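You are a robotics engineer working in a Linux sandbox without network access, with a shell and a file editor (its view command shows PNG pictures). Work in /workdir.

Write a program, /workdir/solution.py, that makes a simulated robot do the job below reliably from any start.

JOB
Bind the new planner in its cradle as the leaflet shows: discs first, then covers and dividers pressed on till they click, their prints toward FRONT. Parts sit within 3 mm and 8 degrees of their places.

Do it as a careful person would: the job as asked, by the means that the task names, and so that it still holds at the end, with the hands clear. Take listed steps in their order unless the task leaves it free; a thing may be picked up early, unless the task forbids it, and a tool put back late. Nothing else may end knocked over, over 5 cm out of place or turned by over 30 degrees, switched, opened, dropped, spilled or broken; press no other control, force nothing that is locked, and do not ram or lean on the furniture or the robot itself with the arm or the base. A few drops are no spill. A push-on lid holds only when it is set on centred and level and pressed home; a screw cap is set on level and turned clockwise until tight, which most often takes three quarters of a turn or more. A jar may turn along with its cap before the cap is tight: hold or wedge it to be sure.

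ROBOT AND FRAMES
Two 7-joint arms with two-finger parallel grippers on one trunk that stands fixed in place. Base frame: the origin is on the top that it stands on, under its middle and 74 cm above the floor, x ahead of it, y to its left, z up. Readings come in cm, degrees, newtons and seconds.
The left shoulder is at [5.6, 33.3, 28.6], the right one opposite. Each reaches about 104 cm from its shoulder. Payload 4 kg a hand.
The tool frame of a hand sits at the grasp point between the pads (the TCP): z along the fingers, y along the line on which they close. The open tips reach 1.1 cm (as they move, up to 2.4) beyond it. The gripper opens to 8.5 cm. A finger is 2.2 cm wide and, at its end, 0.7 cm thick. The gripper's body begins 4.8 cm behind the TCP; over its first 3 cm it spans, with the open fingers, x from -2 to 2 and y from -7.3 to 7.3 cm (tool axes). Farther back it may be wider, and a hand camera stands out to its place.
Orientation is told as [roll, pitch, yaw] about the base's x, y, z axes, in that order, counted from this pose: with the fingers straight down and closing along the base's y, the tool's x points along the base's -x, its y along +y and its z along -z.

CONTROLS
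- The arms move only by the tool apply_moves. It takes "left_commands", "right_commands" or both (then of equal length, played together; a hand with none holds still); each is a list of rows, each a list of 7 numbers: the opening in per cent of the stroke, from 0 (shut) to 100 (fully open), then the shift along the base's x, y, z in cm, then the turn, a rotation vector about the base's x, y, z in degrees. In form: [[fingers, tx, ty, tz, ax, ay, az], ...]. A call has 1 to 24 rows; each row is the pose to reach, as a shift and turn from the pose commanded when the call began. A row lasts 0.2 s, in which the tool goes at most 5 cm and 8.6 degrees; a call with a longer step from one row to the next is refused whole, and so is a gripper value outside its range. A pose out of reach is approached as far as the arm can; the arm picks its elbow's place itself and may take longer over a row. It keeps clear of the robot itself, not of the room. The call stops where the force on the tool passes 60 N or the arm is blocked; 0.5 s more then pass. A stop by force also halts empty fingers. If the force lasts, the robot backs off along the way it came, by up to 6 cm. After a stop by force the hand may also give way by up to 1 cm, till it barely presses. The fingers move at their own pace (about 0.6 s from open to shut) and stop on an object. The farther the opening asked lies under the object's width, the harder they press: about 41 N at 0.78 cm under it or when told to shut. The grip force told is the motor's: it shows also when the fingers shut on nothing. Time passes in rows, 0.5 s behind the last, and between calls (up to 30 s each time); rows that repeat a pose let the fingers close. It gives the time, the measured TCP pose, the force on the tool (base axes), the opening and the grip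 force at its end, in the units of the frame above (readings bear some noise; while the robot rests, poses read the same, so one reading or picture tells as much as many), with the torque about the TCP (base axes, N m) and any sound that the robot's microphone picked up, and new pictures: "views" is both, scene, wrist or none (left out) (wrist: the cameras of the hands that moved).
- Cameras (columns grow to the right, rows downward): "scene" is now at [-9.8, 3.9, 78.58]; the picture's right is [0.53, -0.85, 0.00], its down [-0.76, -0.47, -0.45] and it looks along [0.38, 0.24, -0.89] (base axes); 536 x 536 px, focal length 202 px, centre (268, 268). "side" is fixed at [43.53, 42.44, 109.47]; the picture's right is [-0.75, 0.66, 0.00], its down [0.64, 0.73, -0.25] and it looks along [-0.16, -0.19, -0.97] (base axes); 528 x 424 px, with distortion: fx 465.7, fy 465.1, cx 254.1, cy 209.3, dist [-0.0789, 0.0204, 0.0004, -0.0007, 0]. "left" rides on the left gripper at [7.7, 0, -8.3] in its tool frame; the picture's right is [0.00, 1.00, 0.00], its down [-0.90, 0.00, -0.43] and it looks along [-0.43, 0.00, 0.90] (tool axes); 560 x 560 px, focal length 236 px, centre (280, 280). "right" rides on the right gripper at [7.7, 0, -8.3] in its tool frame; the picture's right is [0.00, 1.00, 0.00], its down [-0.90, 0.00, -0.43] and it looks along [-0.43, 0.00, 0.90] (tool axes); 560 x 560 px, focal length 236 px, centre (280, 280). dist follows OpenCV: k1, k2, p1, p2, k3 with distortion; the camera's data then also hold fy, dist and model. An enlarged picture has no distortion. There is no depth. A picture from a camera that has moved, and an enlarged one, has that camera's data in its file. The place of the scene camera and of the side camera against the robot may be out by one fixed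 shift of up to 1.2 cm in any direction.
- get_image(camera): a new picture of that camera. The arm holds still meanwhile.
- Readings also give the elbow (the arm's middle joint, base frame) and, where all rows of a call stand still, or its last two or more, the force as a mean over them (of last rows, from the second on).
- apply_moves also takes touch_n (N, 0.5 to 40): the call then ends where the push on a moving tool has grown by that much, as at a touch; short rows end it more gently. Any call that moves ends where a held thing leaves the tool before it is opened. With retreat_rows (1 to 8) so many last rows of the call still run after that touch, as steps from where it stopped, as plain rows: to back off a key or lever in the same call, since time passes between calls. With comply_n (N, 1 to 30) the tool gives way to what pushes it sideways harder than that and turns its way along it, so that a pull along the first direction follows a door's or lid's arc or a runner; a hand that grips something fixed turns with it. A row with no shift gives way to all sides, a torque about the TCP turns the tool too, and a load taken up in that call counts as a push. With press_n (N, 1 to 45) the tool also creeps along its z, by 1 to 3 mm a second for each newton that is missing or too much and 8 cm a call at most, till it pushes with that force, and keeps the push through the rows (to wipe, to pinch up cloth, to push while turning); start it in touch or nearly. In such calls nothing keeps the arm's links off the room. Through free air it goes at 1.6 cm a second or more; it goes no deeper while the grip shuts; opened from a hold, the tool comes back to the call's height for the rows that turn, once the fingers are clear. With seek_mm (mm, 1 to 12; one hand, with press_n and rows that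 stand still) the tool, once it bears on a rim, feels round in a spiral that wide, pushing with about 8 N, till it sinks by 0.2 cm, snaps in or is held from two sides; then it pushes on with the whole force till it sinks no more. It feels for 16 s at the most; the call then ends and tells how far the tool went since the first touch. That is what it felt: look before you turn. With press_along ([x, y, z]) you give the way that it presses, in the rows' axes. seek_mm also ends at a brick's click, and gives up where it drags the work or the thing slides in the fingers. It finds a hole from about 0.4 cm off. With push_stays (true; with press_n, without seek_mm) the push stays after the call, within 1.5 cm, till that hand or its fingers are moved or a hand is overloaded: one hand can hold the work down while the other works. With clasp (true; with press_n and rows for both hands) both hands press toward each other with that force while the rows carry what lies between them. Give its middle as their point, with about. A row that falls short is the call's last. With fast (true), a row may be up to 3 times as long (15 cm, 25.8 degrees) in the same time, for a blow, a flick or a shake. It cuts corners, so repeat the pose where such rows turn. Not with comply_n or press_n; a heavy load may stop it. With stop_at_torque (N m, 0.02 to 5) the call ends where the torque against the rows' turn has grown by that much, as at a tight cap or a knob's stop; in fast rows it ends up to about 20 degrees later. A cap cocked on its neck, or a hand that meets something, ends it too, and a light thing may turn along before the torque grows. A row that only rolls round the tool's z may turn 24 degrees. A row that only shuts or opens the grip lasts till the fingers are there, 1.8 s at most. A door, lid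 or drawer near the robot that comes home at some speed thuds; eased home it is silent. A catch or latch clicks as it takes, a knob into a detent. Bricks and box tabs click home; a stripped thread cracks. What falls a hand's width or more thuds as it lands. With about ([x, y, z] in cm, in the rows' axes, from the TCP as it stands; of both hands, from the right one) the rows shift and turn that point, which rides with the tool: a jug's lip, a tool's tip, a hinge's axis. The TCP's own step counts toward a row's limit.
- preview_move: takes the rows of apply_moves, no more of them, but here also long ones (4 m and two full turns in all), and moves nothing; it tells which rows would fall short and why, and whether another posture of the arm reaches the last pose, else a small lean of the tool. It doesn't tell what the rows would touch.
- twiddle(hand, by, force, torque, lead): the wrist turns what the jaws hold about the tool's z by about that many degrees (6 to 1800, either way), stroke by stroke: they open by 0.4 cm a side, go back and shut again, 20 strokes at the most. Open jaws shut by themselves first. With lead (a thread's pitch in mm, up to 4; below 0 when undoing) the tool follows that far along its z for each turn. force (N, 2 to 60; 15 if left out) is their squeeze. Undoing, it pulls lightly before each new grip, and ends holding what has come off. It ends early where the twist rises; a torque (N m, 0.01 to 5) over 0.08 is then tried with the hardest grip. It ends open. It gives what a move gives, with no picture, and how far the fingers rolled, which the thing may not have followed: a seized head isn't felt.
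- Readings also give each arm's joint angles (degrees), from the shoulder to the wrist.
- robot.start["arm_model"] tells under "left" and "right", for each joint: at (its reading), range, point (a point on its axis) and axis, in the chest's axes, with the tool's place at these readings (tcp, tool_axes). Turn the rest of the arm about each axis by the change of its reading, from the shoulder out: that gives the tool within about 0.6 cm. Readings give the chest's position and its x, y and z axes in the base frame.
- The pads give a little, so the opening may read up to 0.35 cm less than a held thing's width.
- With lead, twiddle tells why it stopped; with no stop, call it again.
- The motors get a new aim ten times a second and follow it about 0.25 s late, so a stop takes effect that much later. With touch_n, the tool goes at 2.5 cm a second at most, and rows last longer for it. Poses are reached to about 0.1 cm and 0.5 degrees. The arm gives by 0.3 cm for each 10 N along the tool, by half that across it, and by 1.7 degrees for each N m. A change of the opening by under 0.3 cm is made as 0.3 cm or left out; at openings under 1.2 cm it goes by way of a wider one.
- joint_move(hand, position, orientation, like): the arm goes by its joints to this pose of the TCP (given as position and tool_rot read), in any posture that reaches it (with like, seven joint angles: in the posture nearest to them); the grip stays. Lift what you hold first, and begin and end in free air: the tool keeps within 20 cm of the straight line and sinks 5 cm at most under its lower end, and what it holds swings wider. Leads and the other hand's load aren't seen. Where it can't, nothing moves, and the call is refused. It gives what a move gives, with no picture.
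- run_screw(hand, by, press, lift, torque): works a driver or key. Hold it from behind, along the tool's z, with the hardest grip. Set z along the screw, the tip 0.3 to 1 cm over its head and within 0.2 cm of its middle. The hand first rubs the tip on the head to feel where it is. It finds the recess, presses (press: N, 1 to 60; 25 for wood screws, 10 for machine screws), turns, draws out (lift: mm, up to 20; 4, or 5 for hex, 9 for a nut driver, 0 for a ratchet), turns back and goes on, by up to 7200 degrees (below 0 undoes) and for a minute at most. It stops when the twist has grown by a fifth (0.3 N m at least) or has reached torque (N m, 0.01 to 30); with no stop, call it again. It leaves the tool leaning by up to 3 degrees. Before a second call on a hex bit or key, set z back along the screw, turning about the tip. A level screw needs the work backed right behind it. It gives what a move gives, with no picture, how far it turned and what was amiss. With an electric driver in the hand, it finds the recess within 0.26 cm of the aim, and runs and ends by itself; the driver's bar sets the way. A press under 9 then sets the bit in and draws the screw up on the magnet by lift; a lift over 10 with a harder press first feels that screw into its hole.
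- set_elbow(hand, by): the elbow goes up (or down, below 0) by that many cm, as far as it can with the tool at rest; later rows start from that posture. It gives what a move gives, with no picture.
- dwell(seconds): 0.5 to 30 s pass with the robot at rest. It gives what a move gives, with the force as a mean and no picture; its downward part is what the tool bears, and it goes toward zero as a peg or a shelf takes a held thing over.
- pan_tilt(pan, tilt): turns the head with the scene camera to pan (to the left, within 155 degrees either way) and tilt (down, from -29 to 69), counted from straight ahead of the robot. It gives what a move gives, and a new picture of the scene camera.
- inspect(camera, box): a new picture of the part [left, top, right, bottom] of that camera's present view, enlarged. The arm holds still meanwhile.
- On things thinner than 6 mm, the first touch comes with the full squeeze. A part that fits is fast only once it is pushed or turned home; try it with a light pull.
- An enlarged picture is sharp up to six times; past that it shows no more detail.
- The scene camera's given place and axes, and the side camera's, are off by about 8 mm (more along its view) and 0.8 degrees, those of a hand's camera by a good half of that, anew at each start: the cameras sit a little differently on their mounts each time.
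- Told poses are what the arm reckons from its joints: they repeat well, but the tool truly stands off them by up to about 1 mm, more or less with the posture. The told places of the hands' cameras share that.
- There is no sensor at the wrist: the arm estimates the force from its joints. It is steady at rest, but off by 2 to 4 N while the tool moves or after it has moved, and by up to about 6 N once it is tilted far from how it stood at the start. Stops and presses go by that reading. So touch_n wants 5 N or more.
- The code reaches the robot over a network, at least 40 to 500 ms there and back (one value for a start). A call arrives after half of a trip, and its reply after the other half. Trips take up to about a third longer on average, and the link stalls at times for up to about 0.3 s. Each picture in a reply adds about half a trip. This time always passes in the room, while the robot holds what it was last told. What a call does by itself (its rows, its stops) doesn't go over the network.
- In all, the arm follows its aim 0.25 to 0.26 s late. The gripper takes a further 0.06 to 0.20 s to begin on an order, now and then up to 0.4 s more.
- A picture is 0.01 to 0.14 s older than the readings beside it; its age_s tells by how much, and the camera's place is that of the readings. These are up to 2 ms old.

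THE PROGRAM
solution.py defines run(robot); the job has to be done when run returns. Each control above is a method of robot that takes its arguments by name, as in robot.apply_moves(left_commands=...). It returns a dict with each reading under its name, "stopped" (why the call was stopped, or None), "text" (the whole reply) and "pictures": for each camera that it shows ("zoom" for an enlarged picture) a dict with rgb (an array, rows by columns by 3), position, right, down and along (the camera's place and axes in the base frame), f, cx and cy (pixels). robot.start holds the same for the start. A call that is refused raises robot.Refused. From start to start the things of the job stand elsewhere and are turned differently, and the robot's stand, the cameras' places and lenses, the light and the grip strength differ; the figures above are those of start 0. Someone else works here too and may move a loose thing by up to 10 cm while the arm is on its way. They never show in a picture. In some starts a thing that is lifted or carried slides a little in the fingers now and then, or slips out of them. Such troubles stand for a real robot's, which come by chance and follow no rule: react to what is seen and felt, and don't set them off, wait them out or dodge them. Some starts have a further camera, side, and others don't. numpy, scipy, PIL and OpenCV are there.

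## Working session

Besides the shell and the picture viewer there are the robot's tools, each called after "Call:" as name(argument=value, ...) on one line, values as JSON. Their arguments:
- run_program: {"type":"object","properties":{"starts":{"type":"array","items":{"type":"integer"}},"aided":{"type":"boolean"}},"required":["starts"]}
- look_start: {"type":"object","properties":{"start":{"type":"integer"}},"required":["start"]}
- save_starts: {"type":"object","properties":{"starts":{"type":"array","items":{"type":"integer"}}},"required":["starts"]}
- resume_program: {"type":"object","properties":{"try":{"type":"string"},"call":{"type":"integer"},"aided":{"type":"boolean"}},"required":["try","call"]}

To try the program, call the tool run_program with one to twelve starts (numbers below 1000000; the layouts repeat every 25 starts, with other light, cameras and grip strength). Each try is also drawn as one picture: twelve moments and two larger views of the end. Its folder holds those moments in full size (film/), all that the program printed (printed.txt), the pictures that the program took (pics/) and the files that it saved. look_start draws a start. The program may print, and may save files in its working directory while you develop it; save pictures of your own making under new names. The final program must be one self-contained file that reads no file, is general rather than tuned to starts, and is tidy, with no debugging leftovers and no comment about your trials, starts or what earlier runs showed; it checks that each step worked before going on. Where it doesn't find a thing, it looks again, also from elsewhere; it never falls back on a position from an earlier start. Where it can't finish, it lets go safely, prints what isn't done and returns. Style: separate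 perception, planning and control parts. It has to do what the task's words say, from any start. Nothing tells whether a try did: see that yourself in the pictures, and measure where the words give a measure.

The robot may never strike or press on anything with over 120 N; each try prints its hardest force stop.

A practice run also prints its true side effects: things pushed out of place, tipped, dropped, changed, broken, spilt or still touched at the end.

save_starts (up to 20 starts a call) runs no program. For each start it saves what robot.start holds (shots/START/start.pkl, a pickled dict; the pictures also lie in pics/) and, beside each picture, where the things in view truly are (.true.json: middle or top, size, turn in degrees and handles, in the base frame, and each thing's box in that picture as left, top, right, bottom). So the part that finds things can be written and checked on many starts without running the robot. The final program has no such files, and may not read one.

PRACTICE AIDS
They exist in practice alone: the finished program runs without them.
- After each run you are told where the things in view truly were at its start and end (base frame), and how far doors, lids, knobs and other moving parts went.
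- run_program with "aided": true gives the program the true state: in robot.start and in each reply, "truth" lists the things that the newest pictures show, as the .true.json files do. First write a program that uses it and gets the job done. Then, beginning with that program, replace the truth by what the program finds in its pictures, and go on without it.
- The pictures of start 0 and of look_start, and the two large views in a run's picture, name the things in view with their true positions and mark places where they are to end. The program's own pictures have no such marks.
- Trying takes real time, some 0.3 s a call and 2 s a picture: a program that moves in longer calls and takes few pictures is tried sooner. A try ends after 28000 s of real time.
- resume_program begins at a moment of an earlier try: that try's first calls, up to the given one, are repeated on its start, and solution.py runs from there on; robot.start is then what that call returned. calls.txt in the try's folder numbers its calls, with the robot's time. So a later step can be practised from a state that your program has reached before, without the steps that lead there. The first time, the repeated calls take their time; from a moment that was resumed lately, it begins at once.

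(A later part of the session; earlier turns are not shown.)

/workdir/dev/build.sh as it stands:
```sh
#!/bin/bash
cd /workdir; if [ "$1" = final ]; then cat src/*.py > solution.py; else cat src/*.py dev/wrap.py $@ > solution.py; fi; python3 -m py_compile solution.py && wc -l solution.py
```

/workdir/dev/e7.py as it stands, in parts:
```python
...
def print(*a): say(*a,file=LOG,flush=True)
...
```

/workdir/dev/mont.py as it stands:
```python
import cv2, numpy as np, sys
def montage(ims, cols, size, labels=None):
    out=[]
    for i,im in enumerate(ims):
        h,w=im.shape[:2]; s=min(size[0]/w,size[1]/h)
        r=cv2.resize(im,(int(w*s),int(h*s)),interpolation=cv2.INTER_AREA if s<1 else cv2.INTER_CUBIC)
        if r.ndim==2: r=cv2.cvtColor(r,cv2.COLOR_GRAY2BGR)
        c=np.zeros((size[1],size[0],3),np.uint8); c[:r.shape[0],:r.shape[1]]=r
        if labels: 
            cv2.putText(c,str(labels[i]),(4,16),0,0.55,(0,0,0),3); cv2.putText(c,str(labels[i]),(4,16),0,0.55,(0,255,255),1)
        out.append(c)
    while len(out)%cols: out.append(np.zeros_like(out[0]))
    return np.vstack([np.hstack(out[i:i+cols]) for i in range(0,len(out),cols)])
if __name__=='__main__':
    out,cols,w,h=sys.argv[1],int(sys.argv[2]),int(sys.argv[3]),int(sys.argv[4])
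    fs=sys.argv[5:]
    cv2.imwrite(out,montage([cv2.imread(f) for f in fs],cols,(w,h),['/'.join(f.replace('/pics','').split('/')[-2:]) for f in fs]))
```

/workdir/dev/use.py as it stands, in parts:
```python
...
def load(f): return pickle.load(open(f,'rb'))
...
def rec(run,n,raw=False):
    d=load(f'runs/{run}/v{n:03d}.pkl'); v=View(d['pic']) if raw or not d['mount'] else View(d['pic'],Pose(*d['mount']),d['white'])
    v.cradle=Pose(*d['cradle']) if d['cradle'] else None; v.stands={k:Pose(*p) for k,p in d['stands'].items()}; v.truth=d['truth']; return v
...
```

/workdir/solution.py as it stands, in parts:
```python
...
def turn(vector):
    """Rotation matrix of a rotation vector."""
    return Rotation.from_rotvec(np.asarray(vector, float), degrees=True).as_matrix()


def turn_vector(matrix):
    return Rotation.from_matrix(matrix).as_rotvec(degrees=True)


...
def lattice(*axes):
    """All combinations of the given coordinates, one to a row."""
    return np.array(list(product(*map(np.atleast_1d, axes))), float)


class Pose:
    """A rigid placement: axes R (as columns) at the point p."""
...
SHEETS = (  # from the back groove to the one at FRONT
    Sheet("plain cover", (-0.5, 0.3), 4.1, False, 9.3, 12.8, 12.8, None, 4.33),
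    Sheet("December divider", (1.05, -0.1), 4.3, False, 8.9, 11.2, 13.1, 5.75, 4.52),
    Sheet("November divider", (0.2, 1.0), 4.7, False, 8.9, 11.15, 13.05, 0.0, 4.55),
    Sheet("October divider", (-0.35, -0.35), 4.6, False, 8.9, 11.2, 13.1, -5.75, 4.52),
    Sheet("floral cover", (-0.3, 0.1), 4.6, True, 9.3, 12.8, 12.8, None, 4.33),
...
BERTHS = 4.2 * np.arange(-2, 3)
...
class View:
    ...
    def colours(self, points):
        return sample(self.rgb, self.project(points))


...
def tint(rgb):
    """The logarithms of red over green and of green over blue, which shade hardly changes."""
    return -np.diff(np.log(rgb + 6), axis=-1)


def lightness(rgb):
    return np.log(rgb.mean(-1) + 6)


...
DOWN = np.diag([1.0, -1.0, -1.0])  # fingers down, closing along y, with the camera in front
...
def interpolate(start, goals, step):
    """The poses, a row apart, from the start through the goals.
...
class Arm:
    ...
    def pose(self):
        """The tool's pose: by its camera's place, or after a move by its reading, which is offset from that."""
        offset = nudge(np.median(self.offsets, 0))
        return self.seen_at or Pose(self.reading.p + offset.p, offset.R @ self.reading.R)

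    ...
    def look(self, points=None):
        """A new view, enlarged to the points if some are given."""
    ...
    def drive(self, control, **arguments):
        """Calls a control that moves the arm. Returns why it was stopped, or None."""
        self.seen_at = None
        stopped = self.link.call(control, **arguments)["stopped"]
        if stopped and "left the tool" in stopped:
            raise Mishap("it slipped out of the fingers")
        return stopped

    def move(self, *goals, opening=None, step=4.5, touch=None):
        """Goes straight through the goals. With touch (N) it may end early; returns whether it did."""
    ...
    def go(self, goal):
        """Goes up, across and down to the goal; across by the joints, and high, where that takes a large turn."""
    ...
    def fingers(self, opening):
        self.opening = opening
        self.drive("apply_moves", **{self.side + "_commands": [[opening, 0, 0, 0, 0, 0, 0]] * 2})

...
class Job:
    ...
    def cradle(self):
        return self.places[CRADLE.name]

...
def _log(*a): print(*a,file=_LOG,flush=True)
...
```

Call:
run_program(starts=[1,2,3,5,9,13,16,115], aided=true)

```text
start 1: the program ran to its end; ended at 73 s after 40 calls; force stops 0; side effects: none; picture: runs/023_start1/film.png
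truly, at the start (base frame, cm): binding cradle middle [18.0, 33.0, 3.6], turned 90.0 degrees; gold binding disc middle [24.9, 9.2, 3.0], turned -171.0 degrees; red binding disc middle [26.9, -4.2, 3.0], turned -171.0 degrees; gold binding disc middle [17.3, 5.7, 3.0], turned -171.0 degrees; red binding disc middle [18.0, 1.3, 3.0], turned -171.0 degrees; gold binding disc middle [26.2, 0.3, 3.0], turned -171.0 degrees; red binding disc middle [25.6, 4.7, 3.0], turned -171.0 degrees; gold binding disc middle [18.7, -3.1, 3.0], turned -171.0 degrees; plain cover middle [25.5, 65.7, 7.2], turned 121.0 degrees; december divider middle [18.2, 61.4, 7.4], turned 121.0 degrees; november divider middle [28.8, 67.6, 7.3], turned 121.0 degrees; october divider middle [14.3, 59.1, 7.4], turned 121.0 degrees; floral cover middle [21.9, 63.5, 7.2], turned 121.0 degrees; disc board middle [21.9, 1.9, 1.0], turned 99.0 degrees; cover rack middle [21.7, 63.4, 1.7], turned 121.0 degrees
truly, at the end (base frame, cm): binding cradle middle [18.0, 33.0, 3.6], turned 90.0 degrees; gold binding disc middle [24.9, 9.2, 3.0], turned -171.0 degrees; red binding disc middle [26.9, -4.2, 3.0], turned -171.0 degrees; gold binding disc middle [17.3, 5.7, 3.0], turned -171.0 degrees; red binding disc middle [18.0, 1.3, 3.0], turned -171.0 degrees; gold binding disc middle [26.2, 0.3, 3.0], turned -171.0 degrees; red binding disc middle [25.6, 4.7, 3.0], turned -171.0 degrees; gold binding disc middle [18.7, -3.1, 3.0], turned -171.0 degrees; plain cover middle [25.6, 69.0, 10.6], turned -158.0 degrees; december divider middle [18.3, 61.4, 7.4], turned 121.0 degrees; november divider middle [29.2, 67.9, 7.3], turned 121.0 degrees; october divider middle [14.3, 59.1, 7.4], turned 121.0 degrees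; floral cover middle [21.5, 63.3, 7.2], turned 121.0 degrees; cover rack middle [21.7, 63.4, 1.7], turned 121.0 degrees; disc board middle [21.9, 1.9, 1.0], turned 99.0 degrees

start 2: the program ran to its end; ended at 196 s after 85 calls; force stops 0; side effects: none; picture: runs/023_start2/film.png
truly, at the start (base frame, cm): binding cradle middle [18.0, -27.0, 3.6], turned 90.0 degrees; gold binding disc middle [26.1, -51.3, 3.0], turned 180.0 degrees; red binding disc middle [26.1, -64.8, 3.0], turned 180.0 degrees; gold binding disc middle [18.1, -53.5, 3.0], turned 180.0 degrees; red binding disc middle [18.1, -58.0, 3.0], turned 180.0 degrees; gold binding disc middle [26.1, -60.3, 3.0], turned 180.0 degrees; red binding disc middle [26.1, -55.8, 3.0], turned 180.0 degrees; gold binding disc middle [18.1, -62.5, 3.0], turned 180.0 degrees; plain cover middle [26.0, 3.8, 7.2], turned 81.0 degrees; december divider middle [17.7, 5.1, 7.4], turned 81.0 degrees; november divider middle [29.8, 3.1, 7.3], turned 81.0 degrees; october divider middle [13.2, 5.9, 7.4], turned 81.0 degrees; floral cover middle [21.9, 4.4, 7.2], turned 81.0 degrees; disc board middle [22.0, -58.0, 1.0], turned 90.0 degrees
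truly, at the end (base frame, cm): binding cradle middle [18.0, -27.0, 3.6], turned 90.0 degrees; gold binding disc middle [26.1, -51.3, 3.0], turned 180.0 degrees; red binding disc middle [26.1, -64.8, 3.0], turned 180.0 degrees; gold binding disc middle [18.1, -53.5, 3.0], turned 180.0 degrees; red binding disc middle [18.1, -58.0, 3.0], turned 180.0 degrees; gold binding disc middle [26.1, -60.3, 3.0], turned 180.0 degrees; red binding disc middle [26.1, -55.8, 3.0], turned 180.0 degrees; gold binding disc middle [18.1, -62.5, 3.0], turned 180.0 degrees; plain cover middle [16.8, -27.0, 10.8], turned 90.0 degrees; december divider middle [17.4, -27.0, 11.2], turned 90.0 degrees; november divider middle [18.0, -27.0, 11.2], turned 90.0 degrees; october divider middle [26.7, -34.5, 1.5], turned -85.0 degrees; floral cover middle [21.6, 4.5, 7.2], turned 81.0 degrees; cover rack middle [21.7, 4.5, 1.7], turned 81.0 degrees

start 3: the program ran to its end; ended at 138 s after 70 calls; force stops 0; side effects: none; picture: runs/023_start3/film.png
truly, at the start (base frame, cm): binding cradle middle [18.0, -27.0, 3.6], turned 90.0 degrees; gold binding disc middle [26.4, -51.8, 3.0], turned 179.0 degrees; red binding disc middle [26.0, -65.3, 3.0], turned 179.0 degrees; gold binding disc middle [18.3, -53.9, 3.0], turned 179.0 degrees; red binding disc middle [18.2, -58.4, 3.0], turned 179.0 degrees; gold binding disc middle [26.1, -60.8, 3.0], turned 179.0 degrees; red binding disc middle [26.3, -56.3, 3.0], turned 179.0 degrees; gold binding disc middle [18.1, -62.9, 3.0], turned 179.0 degrees; plain cover middle [25.7, 3.0, 7.2], turned 82.0 degrees; december divider middle [17.4, 4.2, 7.4], turned 82.0 degrees; november divider middle [29.5, 2.5, 7.3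], turned 82.0 degrees; october divider middle [12.9, 4.9, 7.4], turned 82.0 degrees; floral cover middle [21.6, 3.6, 7.2], turned 82.0 degrees; cover rack middle [21.4, 3.7, 1.7], turned 82.0 degrees; disc board middle [22.1, -58.5, 1.0], turned 89.0 degrees
truly, at the end (base frame, cm): binding cradle middle [18.0, -27.0, 3.6], turned 90.0 degrees; gold binding disc middle [26.4, -51.8, 3.0], turned 179.0 degrees; red binding disc middle [26.0, -65.3, 3.0], turned 179.0 degrees; gold binding disc middle [18.3, -53.9, 3.0], turned 179.0 degrees; red binding disc middle [18.2, -58.4, 3.0], turned 179.0 degrees; gold binding disc middle [26.1, -60.8, 3.0], turned 179.0 degrees; red binding disc middle [26.3, -56.3, 3.0], turned 179.0 degrees; gold binding disc middle [18.1, -62.9, 3.0], turned 179.0 degrees; plain cover middle [16.8, -27.0, 10.8], turned 90.0 degrees; december divider middle [17.4, -27.0, 11.2], turned 90.0 degrees; november divider middle [29.5, 1.5, 7.3], turned 82.0 degrees; october divider middle [12.9, 4.9, 7.4], turned 82.0 degrees; floral cover middle [21.6, 3.6, 7.2], turned 82.0 degrees; cover rack middle [21.4, 3.7, 1.7], turned 82.0 degrees

start 5: the program ran to its end; ended at 82 s after 40 calls; force stops 0; side effects: none; picture: runs/023_start5/film.png
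truly, at the start (base frame, cm): binding cradle middle [18.0, 33.0, 3.6], turned 90.0 degrees; gold binding disc middle [25.3, 9.3, 3.0], turned -176.0 degrees; red binding disc middle [26.2, -4.2, 3.0], turned -176.0 degrees; gold binding disc middle [17.4, 6.5, 3.0], turned -176.0 degrees; red binding disc middle [17.8, 2.0, 3.0], turned -176.0 degrees; gold binding disc middle [25.9, 0.3, 3.0], turned -176.0 degrees; red binding disc middle [25.6, 4.8, 3.0], turned -176.0 degrees; gold binding disc middle [18.1, -2.5, 3.0], turned -176.0 degrees; plain cover middle [27.0, 61.0, 7.2], turned 76.0 degrees; december divider middle [18.9, 63.0, 7.4], turned 76.0 degrees; november divider middle [30.8, 60.1, 7.3], turned 76.0 degrees; october divider middle [14.5, 64.1, 7.4], turned 76.0 degrees; floral cover middle [23.0, 62.0, 7.2], turned 76.0 degrees; cover rack middle [22.8, 62.1, 1.7], turned 76.0 degrees; disc board middle [21.7, 2.3, 1.0], turned 94.0 degrees
truly, at the end (base frame, cm): binding cradle middle [18.0, 33.0, 3.6], turned 90.0 degrees; gold binding disc middle [25.3, 9.3, 3.0], turned -176.0 degrees; red binding disc middle [26.2, -4.2, 3.0], turned -176.0 degrees; gold binding disc middle [17.4, 6.5, 3.0], turned -176.0 degrees; red binding disc middle [17.8, 2.0, 3.0], turned -176.0 degrees; gold binding disc middle [25.9, 0.3, 3.0], turned -176.0 degrees; red binding disc middle [25.6, 4.8, 3.0], turned -176.0 degrees; gold binding disc middle [18.1, -2.5, 3.0], turned -176.0 degrees; plain cover middle [27.1, 60.7, 7.2], turned 76.0 degrees; december divider middle [18.9, 63.0, 7.4], turned 76.0 degrees; november divider middle [30.8, 60.1, 7.3], turned 76.0 degrees; october divider middle [14.4, 64.1, 7.4], turned 76.0 degrees; floral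 cover middle [23.0, 62.0, 7.2], turned 76.0 degrees; cover rack middle [22.8, 62.1, 1.7], turned 76.0 degrees; disc board middle [21.7, 2.3, 1.0], turned 94.0 degrees

start 9: the program ran to its end; ended at 110 s after 55 calls; force stops 0; side effects: none; picture: runs/023_start9/film.png
truly, at the start (base frame, cm): binding cradle middle [18.0, 33.0, 3.6], turned 90.0 degrees; gold binding disc middle [25.5, 9.7, 3.0], turned -172.0 degrees; red binding disc middle [27.4, -3.7, 3.0], turned -172.0 degrees; gold binding disc middle [17.9, 6.4, 3.0], turned -172.0 degrees; red binding disc middle [18.5, 1.9, 3.0], turned -172.0 degrees; gold binding disc middle [26.7, 0.8, 3.0], turned -172.0 degrees; red binding disc middle [26.1, 5.2, 3.0], turned -172.0 degrees; gold binding disc middle [19.1, -2.5, 3.0], turned -172.0 degrees; plain cover middle [25.9, 63.5, 7.2], turned 81.0 degrees; december divider middle [17.6, 64.9, 7.4], turned 81.0 degrees; november divider middle [29.7, 62.9, 7.3], turned 81.0 degrees; october divider middle [13.1, 65.6, 7.4], turned 81.0 degrees; floral cover middle [21.7, 64.2, 7.2], turned 81.0 degrees; disc board middle [22.4, 2.5, 1.0], turned 98.0 degrees; cover rack middle [21.6, 64.2, 1.7], turned 81.0 degrees; binding leaflet middle [-12.5, 37.1, 13.3], turned 97.0 degrees
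truly, at the end (base frame, cm): binding cradle middle [18.0, 33.0, 3.6], turned 90.0 degrees; gold binding disc middle [25.5, 9.7, 3.0], turned -172.0 degrees; red binding disc middle [27.4, -3.7, 3.0], turned -172.0 degrees; gold binding disc middle [17.9, 6.4, 3.0], turned -172.0 degrees; red binding disc middle [18.5, 1.9, 3.0], turned -172.0 degrees; gold binding disc middle [26.7, 0.8, 3.0], turned -172.0 degrees; red binding disc middle [26.1, 5.2, 3.0], turned -172.0 degrees; gold binding disc middle [19.1, -2.5, 3.0], turned -172.0 degrees; plain cover middle [16.8, 33.0, 10.8], turned 90.0 degrees; december divider middle [25.1, 49.7, 6.4], turned 47.0 degrees; november divider middle [30.1, 62.9, 7.3], turned 81.0 degrees; october divider middle [13.1, 65.6, 7.4], turned 81.0 degrees; floral cover middle [21.3, 64.3, 7.2], turned 81.0 degrees; cover rack middle [21.6, 64.2, 1.7], turned 81.0 degrees; disc board middle [22.4, 2.5, 1.0], turned 98.0 degrees

start 13: the program ran to its end; ended at 83 s after 31 calls; force stops 0; side effects: none; picture: runs/023_start13/film.png
truly, at the start (base frame, cm): binding cradle middle [18.0, -32.0, 3.6], turned 90.0 degrees; gold binding disc middle [26.1, -56.3, 3.0], turned 180.0 degrees; red binding disc middle [26.1, -69.8, 3.0], turned 180.0 degrees; gold binding disc middle [18.1, -58.5, 3.0], turned 180.0 degrees; red binding disc middle [18.1, -63.0, 3.0], turned 180.0 degrees; gold binding disc middle [26.1, -65.3, 3.0], turned 180.0 degrees; red binding disc middle [26.1, -60.8, 3.0], turned 180.0 degrees; gold binding disc middle [18.1, -67.5, 3.0], turned 180.0 degrees; plain cover middle [27.0, -2.4, 7.2], turned 113.0 degrees; december divider middle [19.3, -5.7, 7.4], turned 113.0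 degrees; november divider middle [30.6, -0.9, 7.3], turned 113.0 degrees; october divider middle [15.1, -7.4, 7.4], turned 113.0 degrees; floral cover middle [23.2, -4.0, 7.2], turned 113.0 degrees; cover rack middle [23.0, -4.1, 1.7], turned 113.0 degrees; disc board middle [22.0, -63.0, 1.0], turned 90.0 degrees
truly, at the end (base frame, cm): binding cradle middle [18.0, -32.0, 3.6], turned 90.0 degrees; gold binding disc middle [26.1, -56.3, 3.0], turned 180.0 degrees; red binding disc middle [26.1, -69.8, 3.0], turned 180.0 degrees; gold binding disc middle [18.1, -58.5, 3.0], turned 180.0 degrees; red binding disc middle [18.1, -63.0, 3.0], turned 180.0 degrees; gold binding disc middle [26.1, -65.3, 3.0], turned 180.0 degrees; red binding disc middle [26.1, -60.8, 3.0], turned 180.0 degrees; gold binding disc middle [18.1, -67.5, 3.0], turned 180.0 degrees; plain cover middle [27.3, -32.5, 1.5], turned 90.0 degrees; december divider middle [19.3, -5.7, 7.4], turned 113.0 degrees; november divider middle [30.6, -0.9, 7.3], turned 113.0 degrees; october divider middle [15.1, -7.4, 7.4], turned 113.0 degrees; floral cover middle [23.2, -4.0, 7.2], turned 113.0 degrees; cover rack middle [23.0, -4.1, 1.7], turned 113.0 degrees; binding leaflet middle [-13.7, -30.1, 13.3], turned 93.0 degrees; disc board middle [22.0, -63.0, 1.0], turned 90.0 degrees
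Stopped, since it slipped out of the fingers. Not done: gold disc 1, red disc 2, gold disc 3, red disc 4, gold disc 5, red disc 6, gold disc 7, plain cover, December divider, November divider, October divider, floral cover.

start 16: the program ran to its end; ended at 163 s after 70 calls; force stops 0; side effects: none; picture: runs/023_start16/film.png
truly, at the start (base frame, cm): binding cradle middle [18.0, -27.0, 3.6], turned 90.0 degrees; gold binding disc middle [26.1, -51.3, 3.0], turned 180.0 degrees; red binding disc middle [26.1, -64.8, 3.0], turned 180.0 degrees; gold binding disc middle [18.1, -53.5, 3.0], turned 180.0 degrees; red binding disc middle [18.1, -58.0, 3.0], turned 180.0 degrees; gold binding disc middle [26.1, -60.3, 3.0], turned 180.0 degrees; red binding disc middle [26.1, -55.8, 3.0], turned 180.0 degrees; gold binding disc middle [18.1, -62.5, 3.0], turned 180.0 degrees; plain cover middle [25.5, 4.5, 7.2], turned 116.0 degrees; december divider middle [18.0, 0.8, 7.4], turned 116.0 degrees; november divider middle [29.0, 6.1, 7.3], turned 116.0 degrees; october divider middle [13.8, -1.1, 7.4], turned 116.0 degrees; floral cover middle [21.7, 2.7, 7.2], turned 116.0 degrees; disc board middle [22.0, -58.0, 1.0], turned 90.0 degrees
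truly, at the end (base frame, cm): binding cradle middle [18.0, -27.0, 3.6], turned 90.0 degrees; gold binding disc middle [26.1, -51.3, 3.0], turned 180.0 degrees; red binding disc middle [26.1, -64.8, 3.0], turned 180.0 degrees; gold binding disc middle [18.1, -53.5, 3.0], turned 180.0 degrees; red binding disc middle [18.1, -58.0, 3.0], turned 180.0 degrees; gold binding disc middle [26.1, -60.3, 3.0], turned 180.0 degrees; red binding disc middle [26.1, -55.8, 3.0], turned 180.0 degrees; gold binding disc middle [18.1, -62.5, 3.0], turned 180.0 degrees; plain cover middle [16.8, -27.0, 10.8], turned 90.0 degrees; december divider middle [17.4, -27.0, 11.2], turned 90.0 degrees; november divider middle [35.2, 4.6, 2.6], turned 87.0 degrees; october divider middle [13.8, -1.1, 7.4], turned 116.0 degrees; floral cover middle [21.7, 2.7, 7.2], turned 116.0 degrees; cover rack middle [21.6, 2.6, 1.7], turned 116.0 degrees

start 115: the program ran to its end; ended at 171 s after 85 calls; force stops 0; side effects: none; picture: runs/023_start115/film.png
truly, at the start (base frame, cm): binding cradle middle [18.0, -32.0, 3.6], turned 90.0 degrees; gold binding disc middle [26.9, -56.1, 3.0], turned 177.0 degrees; red binding disc middle [26.2, -69.6, 3.0], turned 177.0 degrees; gold binding disc middle [18.8, -57.9, 3.0], turned 177.0 degrees; red binding disc middle [18.5, -62.4, 3.0], turned 177.0 degrees; gold binding disc middle [26.4, -65.1, 3.0], turned 177.0 degrees; red binding disc middle [26.6, -60.6, 3.0], turned 177.0 degrees; gold binding disc middle [18.3, -66.9, 3.0], turned 177.0 degrees; plain cover middle [26.7, -0.2, 7.2], turned 96.0 degrees; december divider middle [18.4, -1.1, 7.4], turned 96.0 degrees; november divider middle [30.5, 0.2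, 7.3], turned 96.0 degrees; october divider middle [13.8, -1.6, 7.4], turned 96.0 degrees; floral cover middle [22.5, -0.7, 7.2], turned 96.0 degrees; disc board middle [22.4, -62.6, 1.0], turned 87.0 degrees
truly, at the end (base frame, cm): binding cradle middle [18.0, -32.0, 3.6], turned 90.0 degrees; gold binding disc middle [26.9, -56.1, 3.0], turned 177.0 degrees; red binding disc middle [26.2, -69.6, 3.0], turned 177.0 degrees; gold binding disc middle [18.8, -57.9, 3.0], turned 177.0 degrees; red binding disc middle [18.5, -62.4, 3.0], turned 177.0 degrees; gold binding disc middle [26.4, -65.1, 3.0], turned 177.0 degrees; red binding disc middle [26.6, -60.6, 3.0], turned 177.0 degrees; gold binding disc middle [18.3, -66.9, 3.0], turned 177.0 degrees; plain cover middle [16.8, -32.0, 10.8], turned 90.0 degrees; december divider middle [17.4, -32.0, 11.2], turned 90.0 degrees; november divider middle [18.0, -32.0, 11.2], turned 90.0 degrees; october divider middle [29.8, -26.1, 0.1], turned 94.0 degrees; floral cover middle [22.6, -0.7, 7.2], turned 96.0 degrees; cover rack middle [22.4, -0.7, 1.7], turned 96.0 degrees
```

```bash
cd /workdir; grep -h "!!" runs/023*/log.txt | cut -c1-100; tail -4 runs/023_start13/log.txt | cut -c1-200; cat > /tmp/a.py <<'E'
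exec(open('dev/use.py').read())
ims=[]
for s,n in((1,37),(2,82),(9,52),(16,66),(115,81),(3,67)):
    fs=sorted(glob.glob(f'runs/023_start{s}/v*.pkl')); v=rec(f'023_start{s}',int(fs[-4][-7:-4]))
    ims.append(v.rgb[20:330,70:520,::-1].clip(0,255).astype(np.uint8))
    print(s,[(t['name'][:4],t['centre'],t['tilt'],t['yaw']) for t in v.truth if ('cover' in t['name'] or 'divider' in t['name']) and abs(t['centre'][2]-7.3)>.2 and abs(t['centre'][2]-11)>.3 and 'rack' not in t['name']])
cv2.imwrite('/tmp/m.png',np.vstack([np.hstack(ims[:3]),np.hstack(ims[3:])]))
E
python3 /tmp/a.py
```

```text
  !! Mishap TEST DROP plain cover row 9 at [25.18 56.69 19.8 ] ['run', '_do', 'drop']
  !! Mishap TEST DROP October divider row 10 at [ 23.04 -23.38  19.8 ] ['run', '_do', 'drop']
  !! Mishap it slipped out of the fingers ['take_sheet', 'move', 'drive']
  !! Mishap TEST DROP November divider row 9 at [28.4  -2.75 19.8 ] ['run', '_do', 'drop']
  !! Mishap TEST DROP October divider row 9 at [22.49 -6.99 19.8 ] ['run', '_do', 'drop']
  !! Mishap TEST DROP November divider row 6 at [29.67 -1.97 19.8 ] ['run', '_do', 'drop']
  !! Mishap TEST DROP plain cover row 5 at [26.88 59.04 19.8 ] ['run', '_do', 'drop']
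  !! Mishap TEST DROP December divider row 7 at [22.24 56.27 19.8 ] ['run', '_do', 'drop']
  * refit <[ 18.02 -31.92   0.  ] [ 0.    0.   -0.07]> 0.76 ('cradle', 80, array([ 0.  , -0.02, -0.05, -0.  ,  0.  , -0.09]))
31 take_sheet  r 83.2 [18.52, -26.64, 23.07] [0.2, -9.2, -90.3] F [0.2, -0.1, -0.9] gap 0.0 q [  4 -16 -28 134   1  65  60] STOP row 4 (right hand): the held thing left the tool;
  !! Mishap it slipped out of the fingers ['take_sheet', 'move', 'drive']
END [None, None, None, None, None, None, None] [] 83.2
1 [('plai', [25.6, 69.0, 10.6], 85, -158.0)]
2 [('octo', [26.7, -34.5, 1.5], 103, -85.0)]
9 [('dece', [25.1, 49.7, 6.4], 90, 47.0)]
16 [('nove', [35.2, 4.6, 2.6], 91, 87.0)]
115 [('octo', [29.8, -26.1, 0.1], 90, 94.0)]
3 []
```

View /tmp/m.png

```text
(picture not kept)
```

```bash
cd /workdir && cat > dev/res.py <<'E'
# usage: python3 dev/res.py RUN_startN call exp.py  -> builds solution.py that resumes with the job's state
import sys,glob,pickle,subprocess,re
run,call,exp=sys.argv[1],int(sys.argv[2]),sys.argv[3]
fs=[f for f in sorted(glob.glob(f'/workdir/runs/{run}/v*.pkl')) if int(f[-7:-4])<=call]
for f in fs[::-1]:
    d=pickle.load(open(f,'rb'))
    if d['mount'] and abs(d['mount'][0]).max()>0: break
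side='left' if d['cradle'][0][1]>0 else 'right'
src=f'''
def _state(s):
    if s.hand.side!={side!r}: s.hand,s.watcher=s.watcher,s.hand
    s.hand.mount=Pose({d['mount'][0].tolist()},{d['mount'][1].tolist()}); s.hand.white=np.array({list(map(float,d['white']))})
    s.places={{k:Pose(*v) for k,v in { {k:(v[0].tolist(),v[1].tolist()) for k,v in d['stands'].items()} }.items()}}
    s.berths=dict(zip(SHEETS,BERTHS[[3,1,4,0,2]]))
def _truth(s,name):
    r=s.link.robot.r.get_image(camera='scene')
    _log('   TRUTH',[(t['centre'],t['yaw'],t['tilt']) for t in r.get('truth',[]) if name in t['name']])
'''+open(exp).read()+'''
Job.do=lambda s:(_state(s),_exp(s))
'''
open('/tmp/_x.py','w').write(src); subprocess.run(['/workdir/dev/build.sh','/tmp/_x.py'])
E
cat > dev/x5.py <<'E'
def _exp(s):
    h=s.hand; _truth(s,'october')
    c=np.array([29.3,-26.1,0.24]); 
    top=Pose(c+1.1*Z,DOWN)
    h.go(top+3*Z); h.fingers(100)
    h.move(top+-0.5*Z,step=.2,touch=6); _truth(s,'october')
    def slide(goal,n):
        st=h.pose; rows=[[100,*(p.p-st.p).tolist(),*turn_vector(p.R@st.R.T).tolist()] for p in interpolate(st,[goal],.5)]
        h.drive('apply_moves',right_commands=rows,press_n=n); _truth(s,'october')
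    slide(h.pose+4*X,6)
    slide(Pose(h.pose.p+X,turn(-30*Z)@h.pose.R),6)
    slide(Pose(h.pose.p+X,turn(-30*Z)@h.pose.R),3)
    slide(Pose(h.pose.p+X,turn(-30*Z)@h.pose.R),12)
    h.move(h.pose+12*Z); h.look()
Job.finish=lambda s:None
E
python3 dev/res.py 023_start115 85 dev/x5.py; cat > /tmp/a.py <<'E'
exec(open('dev/use.py').read())
for d in sorted(glob.glob('runs/02[23]_*')):
    run=d[5:]
    n=[int(m[1]) for l in open(d+'/log.txt') for m in [re.match(r'(\d+) get_image \w+ guesses',l)] if m][0]
    v=rec(run,n); out=[]
    for y in(-25,0,25):
        xs=np.arange(34,60,.05); c=v.colours(lattice(xs,v.cradle.p[1]+y,0)); t=tint(c).sum(1); l=lightness(c)
        k=np.argmax((t[6:]-t[:-6])); out.append(round(xs[k+3],1))
    print(run,out,v.colours(lattice(36,v.cradle.p[1]+np.array([-12,12]),0)).mean(0).round())
E
python3 /tmp/a.py | sed 's/np.float64//g'
```

```text
1331 solution.py
022_start100 [(42.1), (42.1), (42.1)] [187. 204. 205.]
022_start103 [(42.1), (42.0), (42.1)] [175. 190. 192.]
022_start104 [(42.2), (42.1), (42.2)] [162. 176. 178.]
022_start107 [(42.1), (42.1), (42.2)] [166. 180. 181.]
022_start109 [(42.3), (42.2), (42.2)] [178. 193. 195.]
022_start111 [(41.9), (42.0), (42.2)] [168. 183. 184.]
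022_start112 [(42.2), (42.1), (42.1)] [197. 213. 216.]
022_start113 [(42.2), (42.2), (42.2)] [183. 199. 202.]
022_start114 [(58.2), (42.0), (42.0)] [159. 172. 175.]
022_start115 [(42.0), (58.1), (42.1)] [201. 216. 220.]
023_start1 [(42.3), (42.2), (42.1)] [184. 200. 203.]
023_start115 [(42.0), (42.1), (42.1)] [192. 207. 212.]
023_start13 [(42.1), (42.1), (42.2)] [153. 166. 168.]
023_start16 [(42.0), (42.1), (42.1)] [176. 190. 193.]
023_start2 [(42.3), (42.2), (42.2)] [181. 194. 197.]
023_start3 [(42.0), (42.0), (42.0)] [145. 157. 158.]
023_start5 [(42.1), (42.1), (42.1)] [177. 191. 194.]
023_start9 [(42.2), (42.1), (42.1)] [173. 186. 189.]
```

Call:
resume_program(try="023_start115", call=85, aided=true)

```text
start 115: the program ran to its end; ended at 190 s after 18 calls; force stops 0; side effects: none; picture: runs/024_start115/film.png
truly, at the start (base frame, cm): binding cradle middle [18.0, -32.0, 3.6], turned 90.0 degrees; gold binding disc middle [26.9, -56.1, 3.0], turned 177.0 degrees; red binding disc middle [26.2, -69.6, 3.0], turned 177.0 degrees; gold binding disc middle [18.8, -57.9, 3.0], turned 177.0 degrees; red binding disc middle [18.5, -62.4, 3.0], turned 177.0 degrees; gold binding disc middle [26.4, -65.1, 3.0], turned 177.0 degrees; red binding disc middle [26.6, -60.6, 3.0], turned 177.0 degrees; gold binding disc middle [18.3, -66.9, 3.0], turned 177.0 degrees; plain cover middle [26.7, -0.2, 7.2], turned 96.0 degrees; december divider middle [18.4, -1.1, 7.4], turned 96.0 degrees; november divider middle [30.5, 0.2, 7.3], turned 96.0 degrees; october divider middle [13.8, -1.6, 7.4], turned 96.0 degrees; floral cover middle [22.5, -0.7, 7.2], turned 96.0 degrees; disc board middle [22.4, -62.6, 1.0], turned 87.0 degrees
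truly, at the end (base frame, cm): binding cradle middle [18.0, -32.0, 3.6], turned 90.0 degrees; gold binding disc middle [26.9, -56.1, 3.0], turned 177.0 degrees; red binding disc middle [26.2, -69.6, 3.0], turned 177.0 degrees; gold binding disc middle [18.8, -57.9, 3.0], turned 177.0 degrees; red binding disc middle [18.5, -62.4, 3.0], turned 177.0 degrees; gold binding disc middle [26.4, -65.1, 3.0], turned 177.0 degrees; red binding disc middle [26.6, -60.6, 3.0], turned 177.0 degrees; gold binding disc middle [18.3, -66.9, 3.0], turned 177.0 degrees; plain cover middle [16.8, -32.0, 10.8], turned 90.0 degrees; december divider middle [17.4, -32.0, 11.2], turned 90.0 degrees; november divider middle [18.0, -32.0, 11.2], turned 90.0 degrees; october divider middle [36.0, -25.9, 0.1], turned 24.0 degrees; floral cover middle [22.6, -0.7, 7.2], turned 96.0 degrees; cover rack middle [22.4, -0.7, 1.7], turned 96.0 degrees; disc board middle [22.4, -62.6, 1.0], turned 87.0 degrees
```

```bash
cd /workdir && cat runs/024_start115/log.txt | sed 's/ q \[[^]]*\]//' | cut -c1-220
```

```text
1 get_image left __init__ 
2 get_image right __init__ 
   TRUTH [([29.8, -26.1, 0.1], 94.0, 90)]
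3 _exp  r 173.5 [29.33, -26.16, 26.03] [-0.2, -0.1, 179.8] F [-0.7, -0.7, 0.4] gap 8.51
4 _exp  r 175.4 [29.3, -25.99, 4.29] [0.0, -0.2, 179.8] F [0.1, 0.4, -0.2] gap 8.51
5 _exp  r 176.4 [29.32, -25.97, 4.31] [0.0, -0.2, 179.9] F [0.1, 0.5, -0.2] gap 8.51
6 _exp  r 180.6 [29.34, -26.08, 1.34] [0.3, 0.1, -179.7] F [-2.1, 0.3, 1.3] gap 8.51 STOP row 18 (right hand): the force on the tool change
   TRUTH [([29.8, -26.1, 0.1], 94.0, 90)]
7 slide  r 183.2 [33.29, -25.98, 1.31] [0.1, 0.1, -179.6] F [-3.0, 0.0, 5.6] gap 8.55
   TRUTH [([33.7, -26.0, 0.1], 94.0, 90)]
8 slide  r 184.8 [34.36, -26.06, 1.33] [0.0, 0.3, 150.5] F [-2.4, 0.6, 8.4] gap 8.55
   TRUTH [([34.6, -26.2, 0.1], 66.0, 90)]
9 slide  r 186.5 [35.32, -26.04, 1.36] [0.0, 0.1, 120.3] F [-1.4, 0.0, -0.3] gap 8.51
   TRUTH [([34.9, -26.1, 0.1], 52.0, 90)]
10 slide  r 188.2 [36.46, -26.09, 1.31] [-0.2, 0.0, 90.8] F [-2.4, -1.8, 14.9] gap 8.55
   TRUTH [([36.0, -25.9, 0.1], 24.0, 90)]
11 _exp  r 189.8 [36.28, -26.09, 12.83] [-0.1, 0.1, 90.3] F [-0.8, -0.1, -0.7] gap 8.51
12 get_image right _exp 
END [None, None, None, None, None, None, None] [] 189.8
```

```bash
cd /workdir
cat > /tmp/a.py <<'E'
exec(open('dev/use.py').read())
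ims=[]
for run,k in(('023_start1',-1),('023_start1',-3),('023_start1',-5),('023_start9',-1)):
    fs=sorted(glob.glob(f'runs/{run}/v*.pkl')); v=rec(run,int(fs[k][-7:-4])); ims.append(v.rgb)
n=[int(m[1]) for l in open('runs/022_start103/log.txt') for m in [re.match(r'(\d+) inspect \w+ measure',l)] if m and int(m[1])>305]
ims.append(rec('022_start103',n[0]).rgb)
ims=[cv2.resize(i[...,::-1].clip(0,255).astype(np.uint8),(420,420),interpolation=cv2.INTER_AREA) for i in ims]
f=sorted(glob.glob('runs/023_start13/film/*'))[-1]; print(f); ims.append(cv2.resize(cv2.imread(f),(420,420)))
cv2.imwrite('/tmp/m.png',np.vstack([np.hstack(ims[:3]),np.hstack(ims[3:])]))
E
python3 /tmp/a.py
```

```text
runs/023_start13/film/11_83s.png
```

View /tmp/m.png

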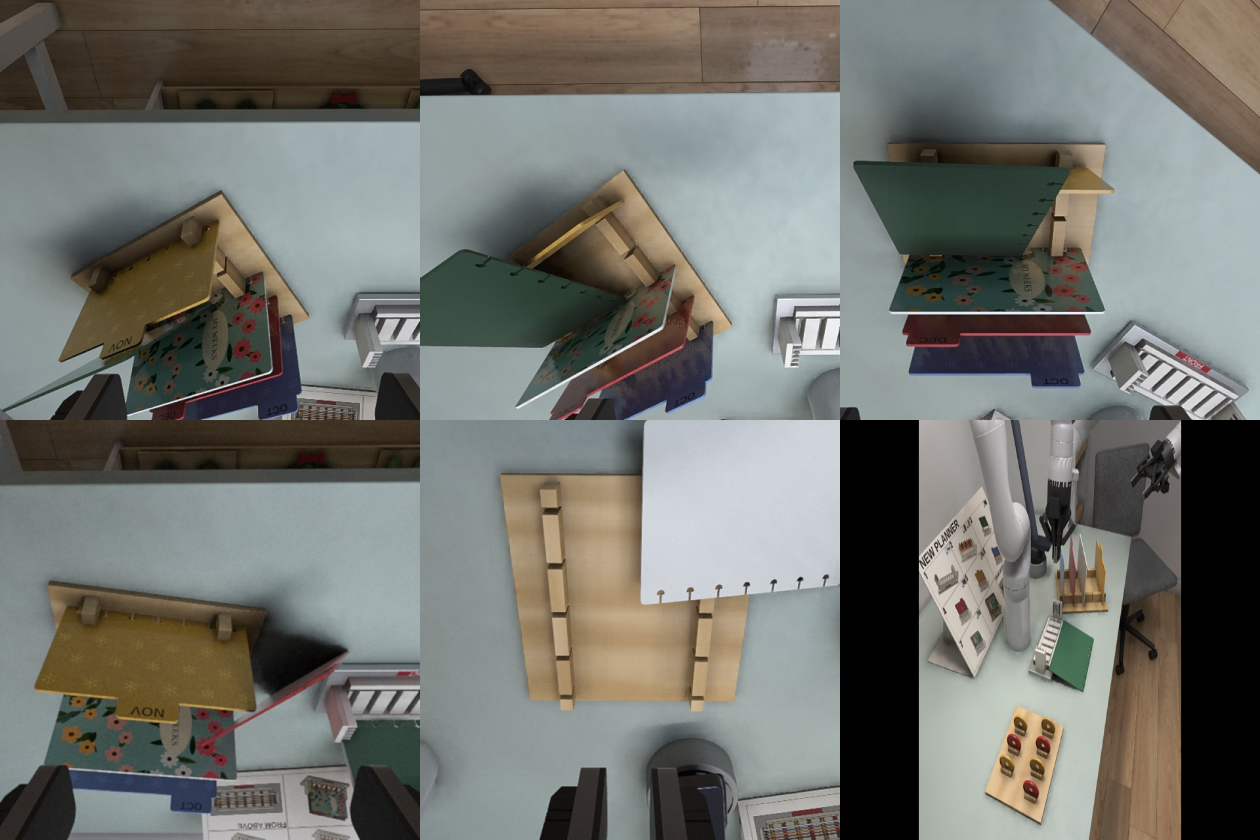

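```bash
cd /workdir && cat > /tmp/a.py <<'E'
exec(open('dev/use.py').read())
run='022_start115'; L=open(f'runs/{run}/log.txt').read().split('\n'); ims={}
for i,l in enumerate(L):
    if 'name_sheet' in l:
        n=int(L[i-3].split()[0]); s=[s for s in SHEETS if s.name in l][0]
        if s in ims: continue
        m=re.search(r'fit_sheet <\[(.*?)\] \[(.*?)\]>',L[i-1]); p=Pose(np.array(m[1].split(),float),turn(np.array(m[2].split(),float)))
        v=rec(run,n); g=lattice(.1,np.arange(-10,10,.04),np.arange(13.5,-.5,-.04)).reshape(500,-1,3).transpose(1,0,2)
        ims[s]=v.colours(p(g))[...,::-1].clip(0,255).astype(np.uint8)
I=list(ims.values())
cv2.imwrite('/tmp/m.png',np.vstack([np.hstack(I[:2]),np.hstack([I[2],I[4]])]))
E
python3 /tmp/a.py
```

```text
(no output)
```

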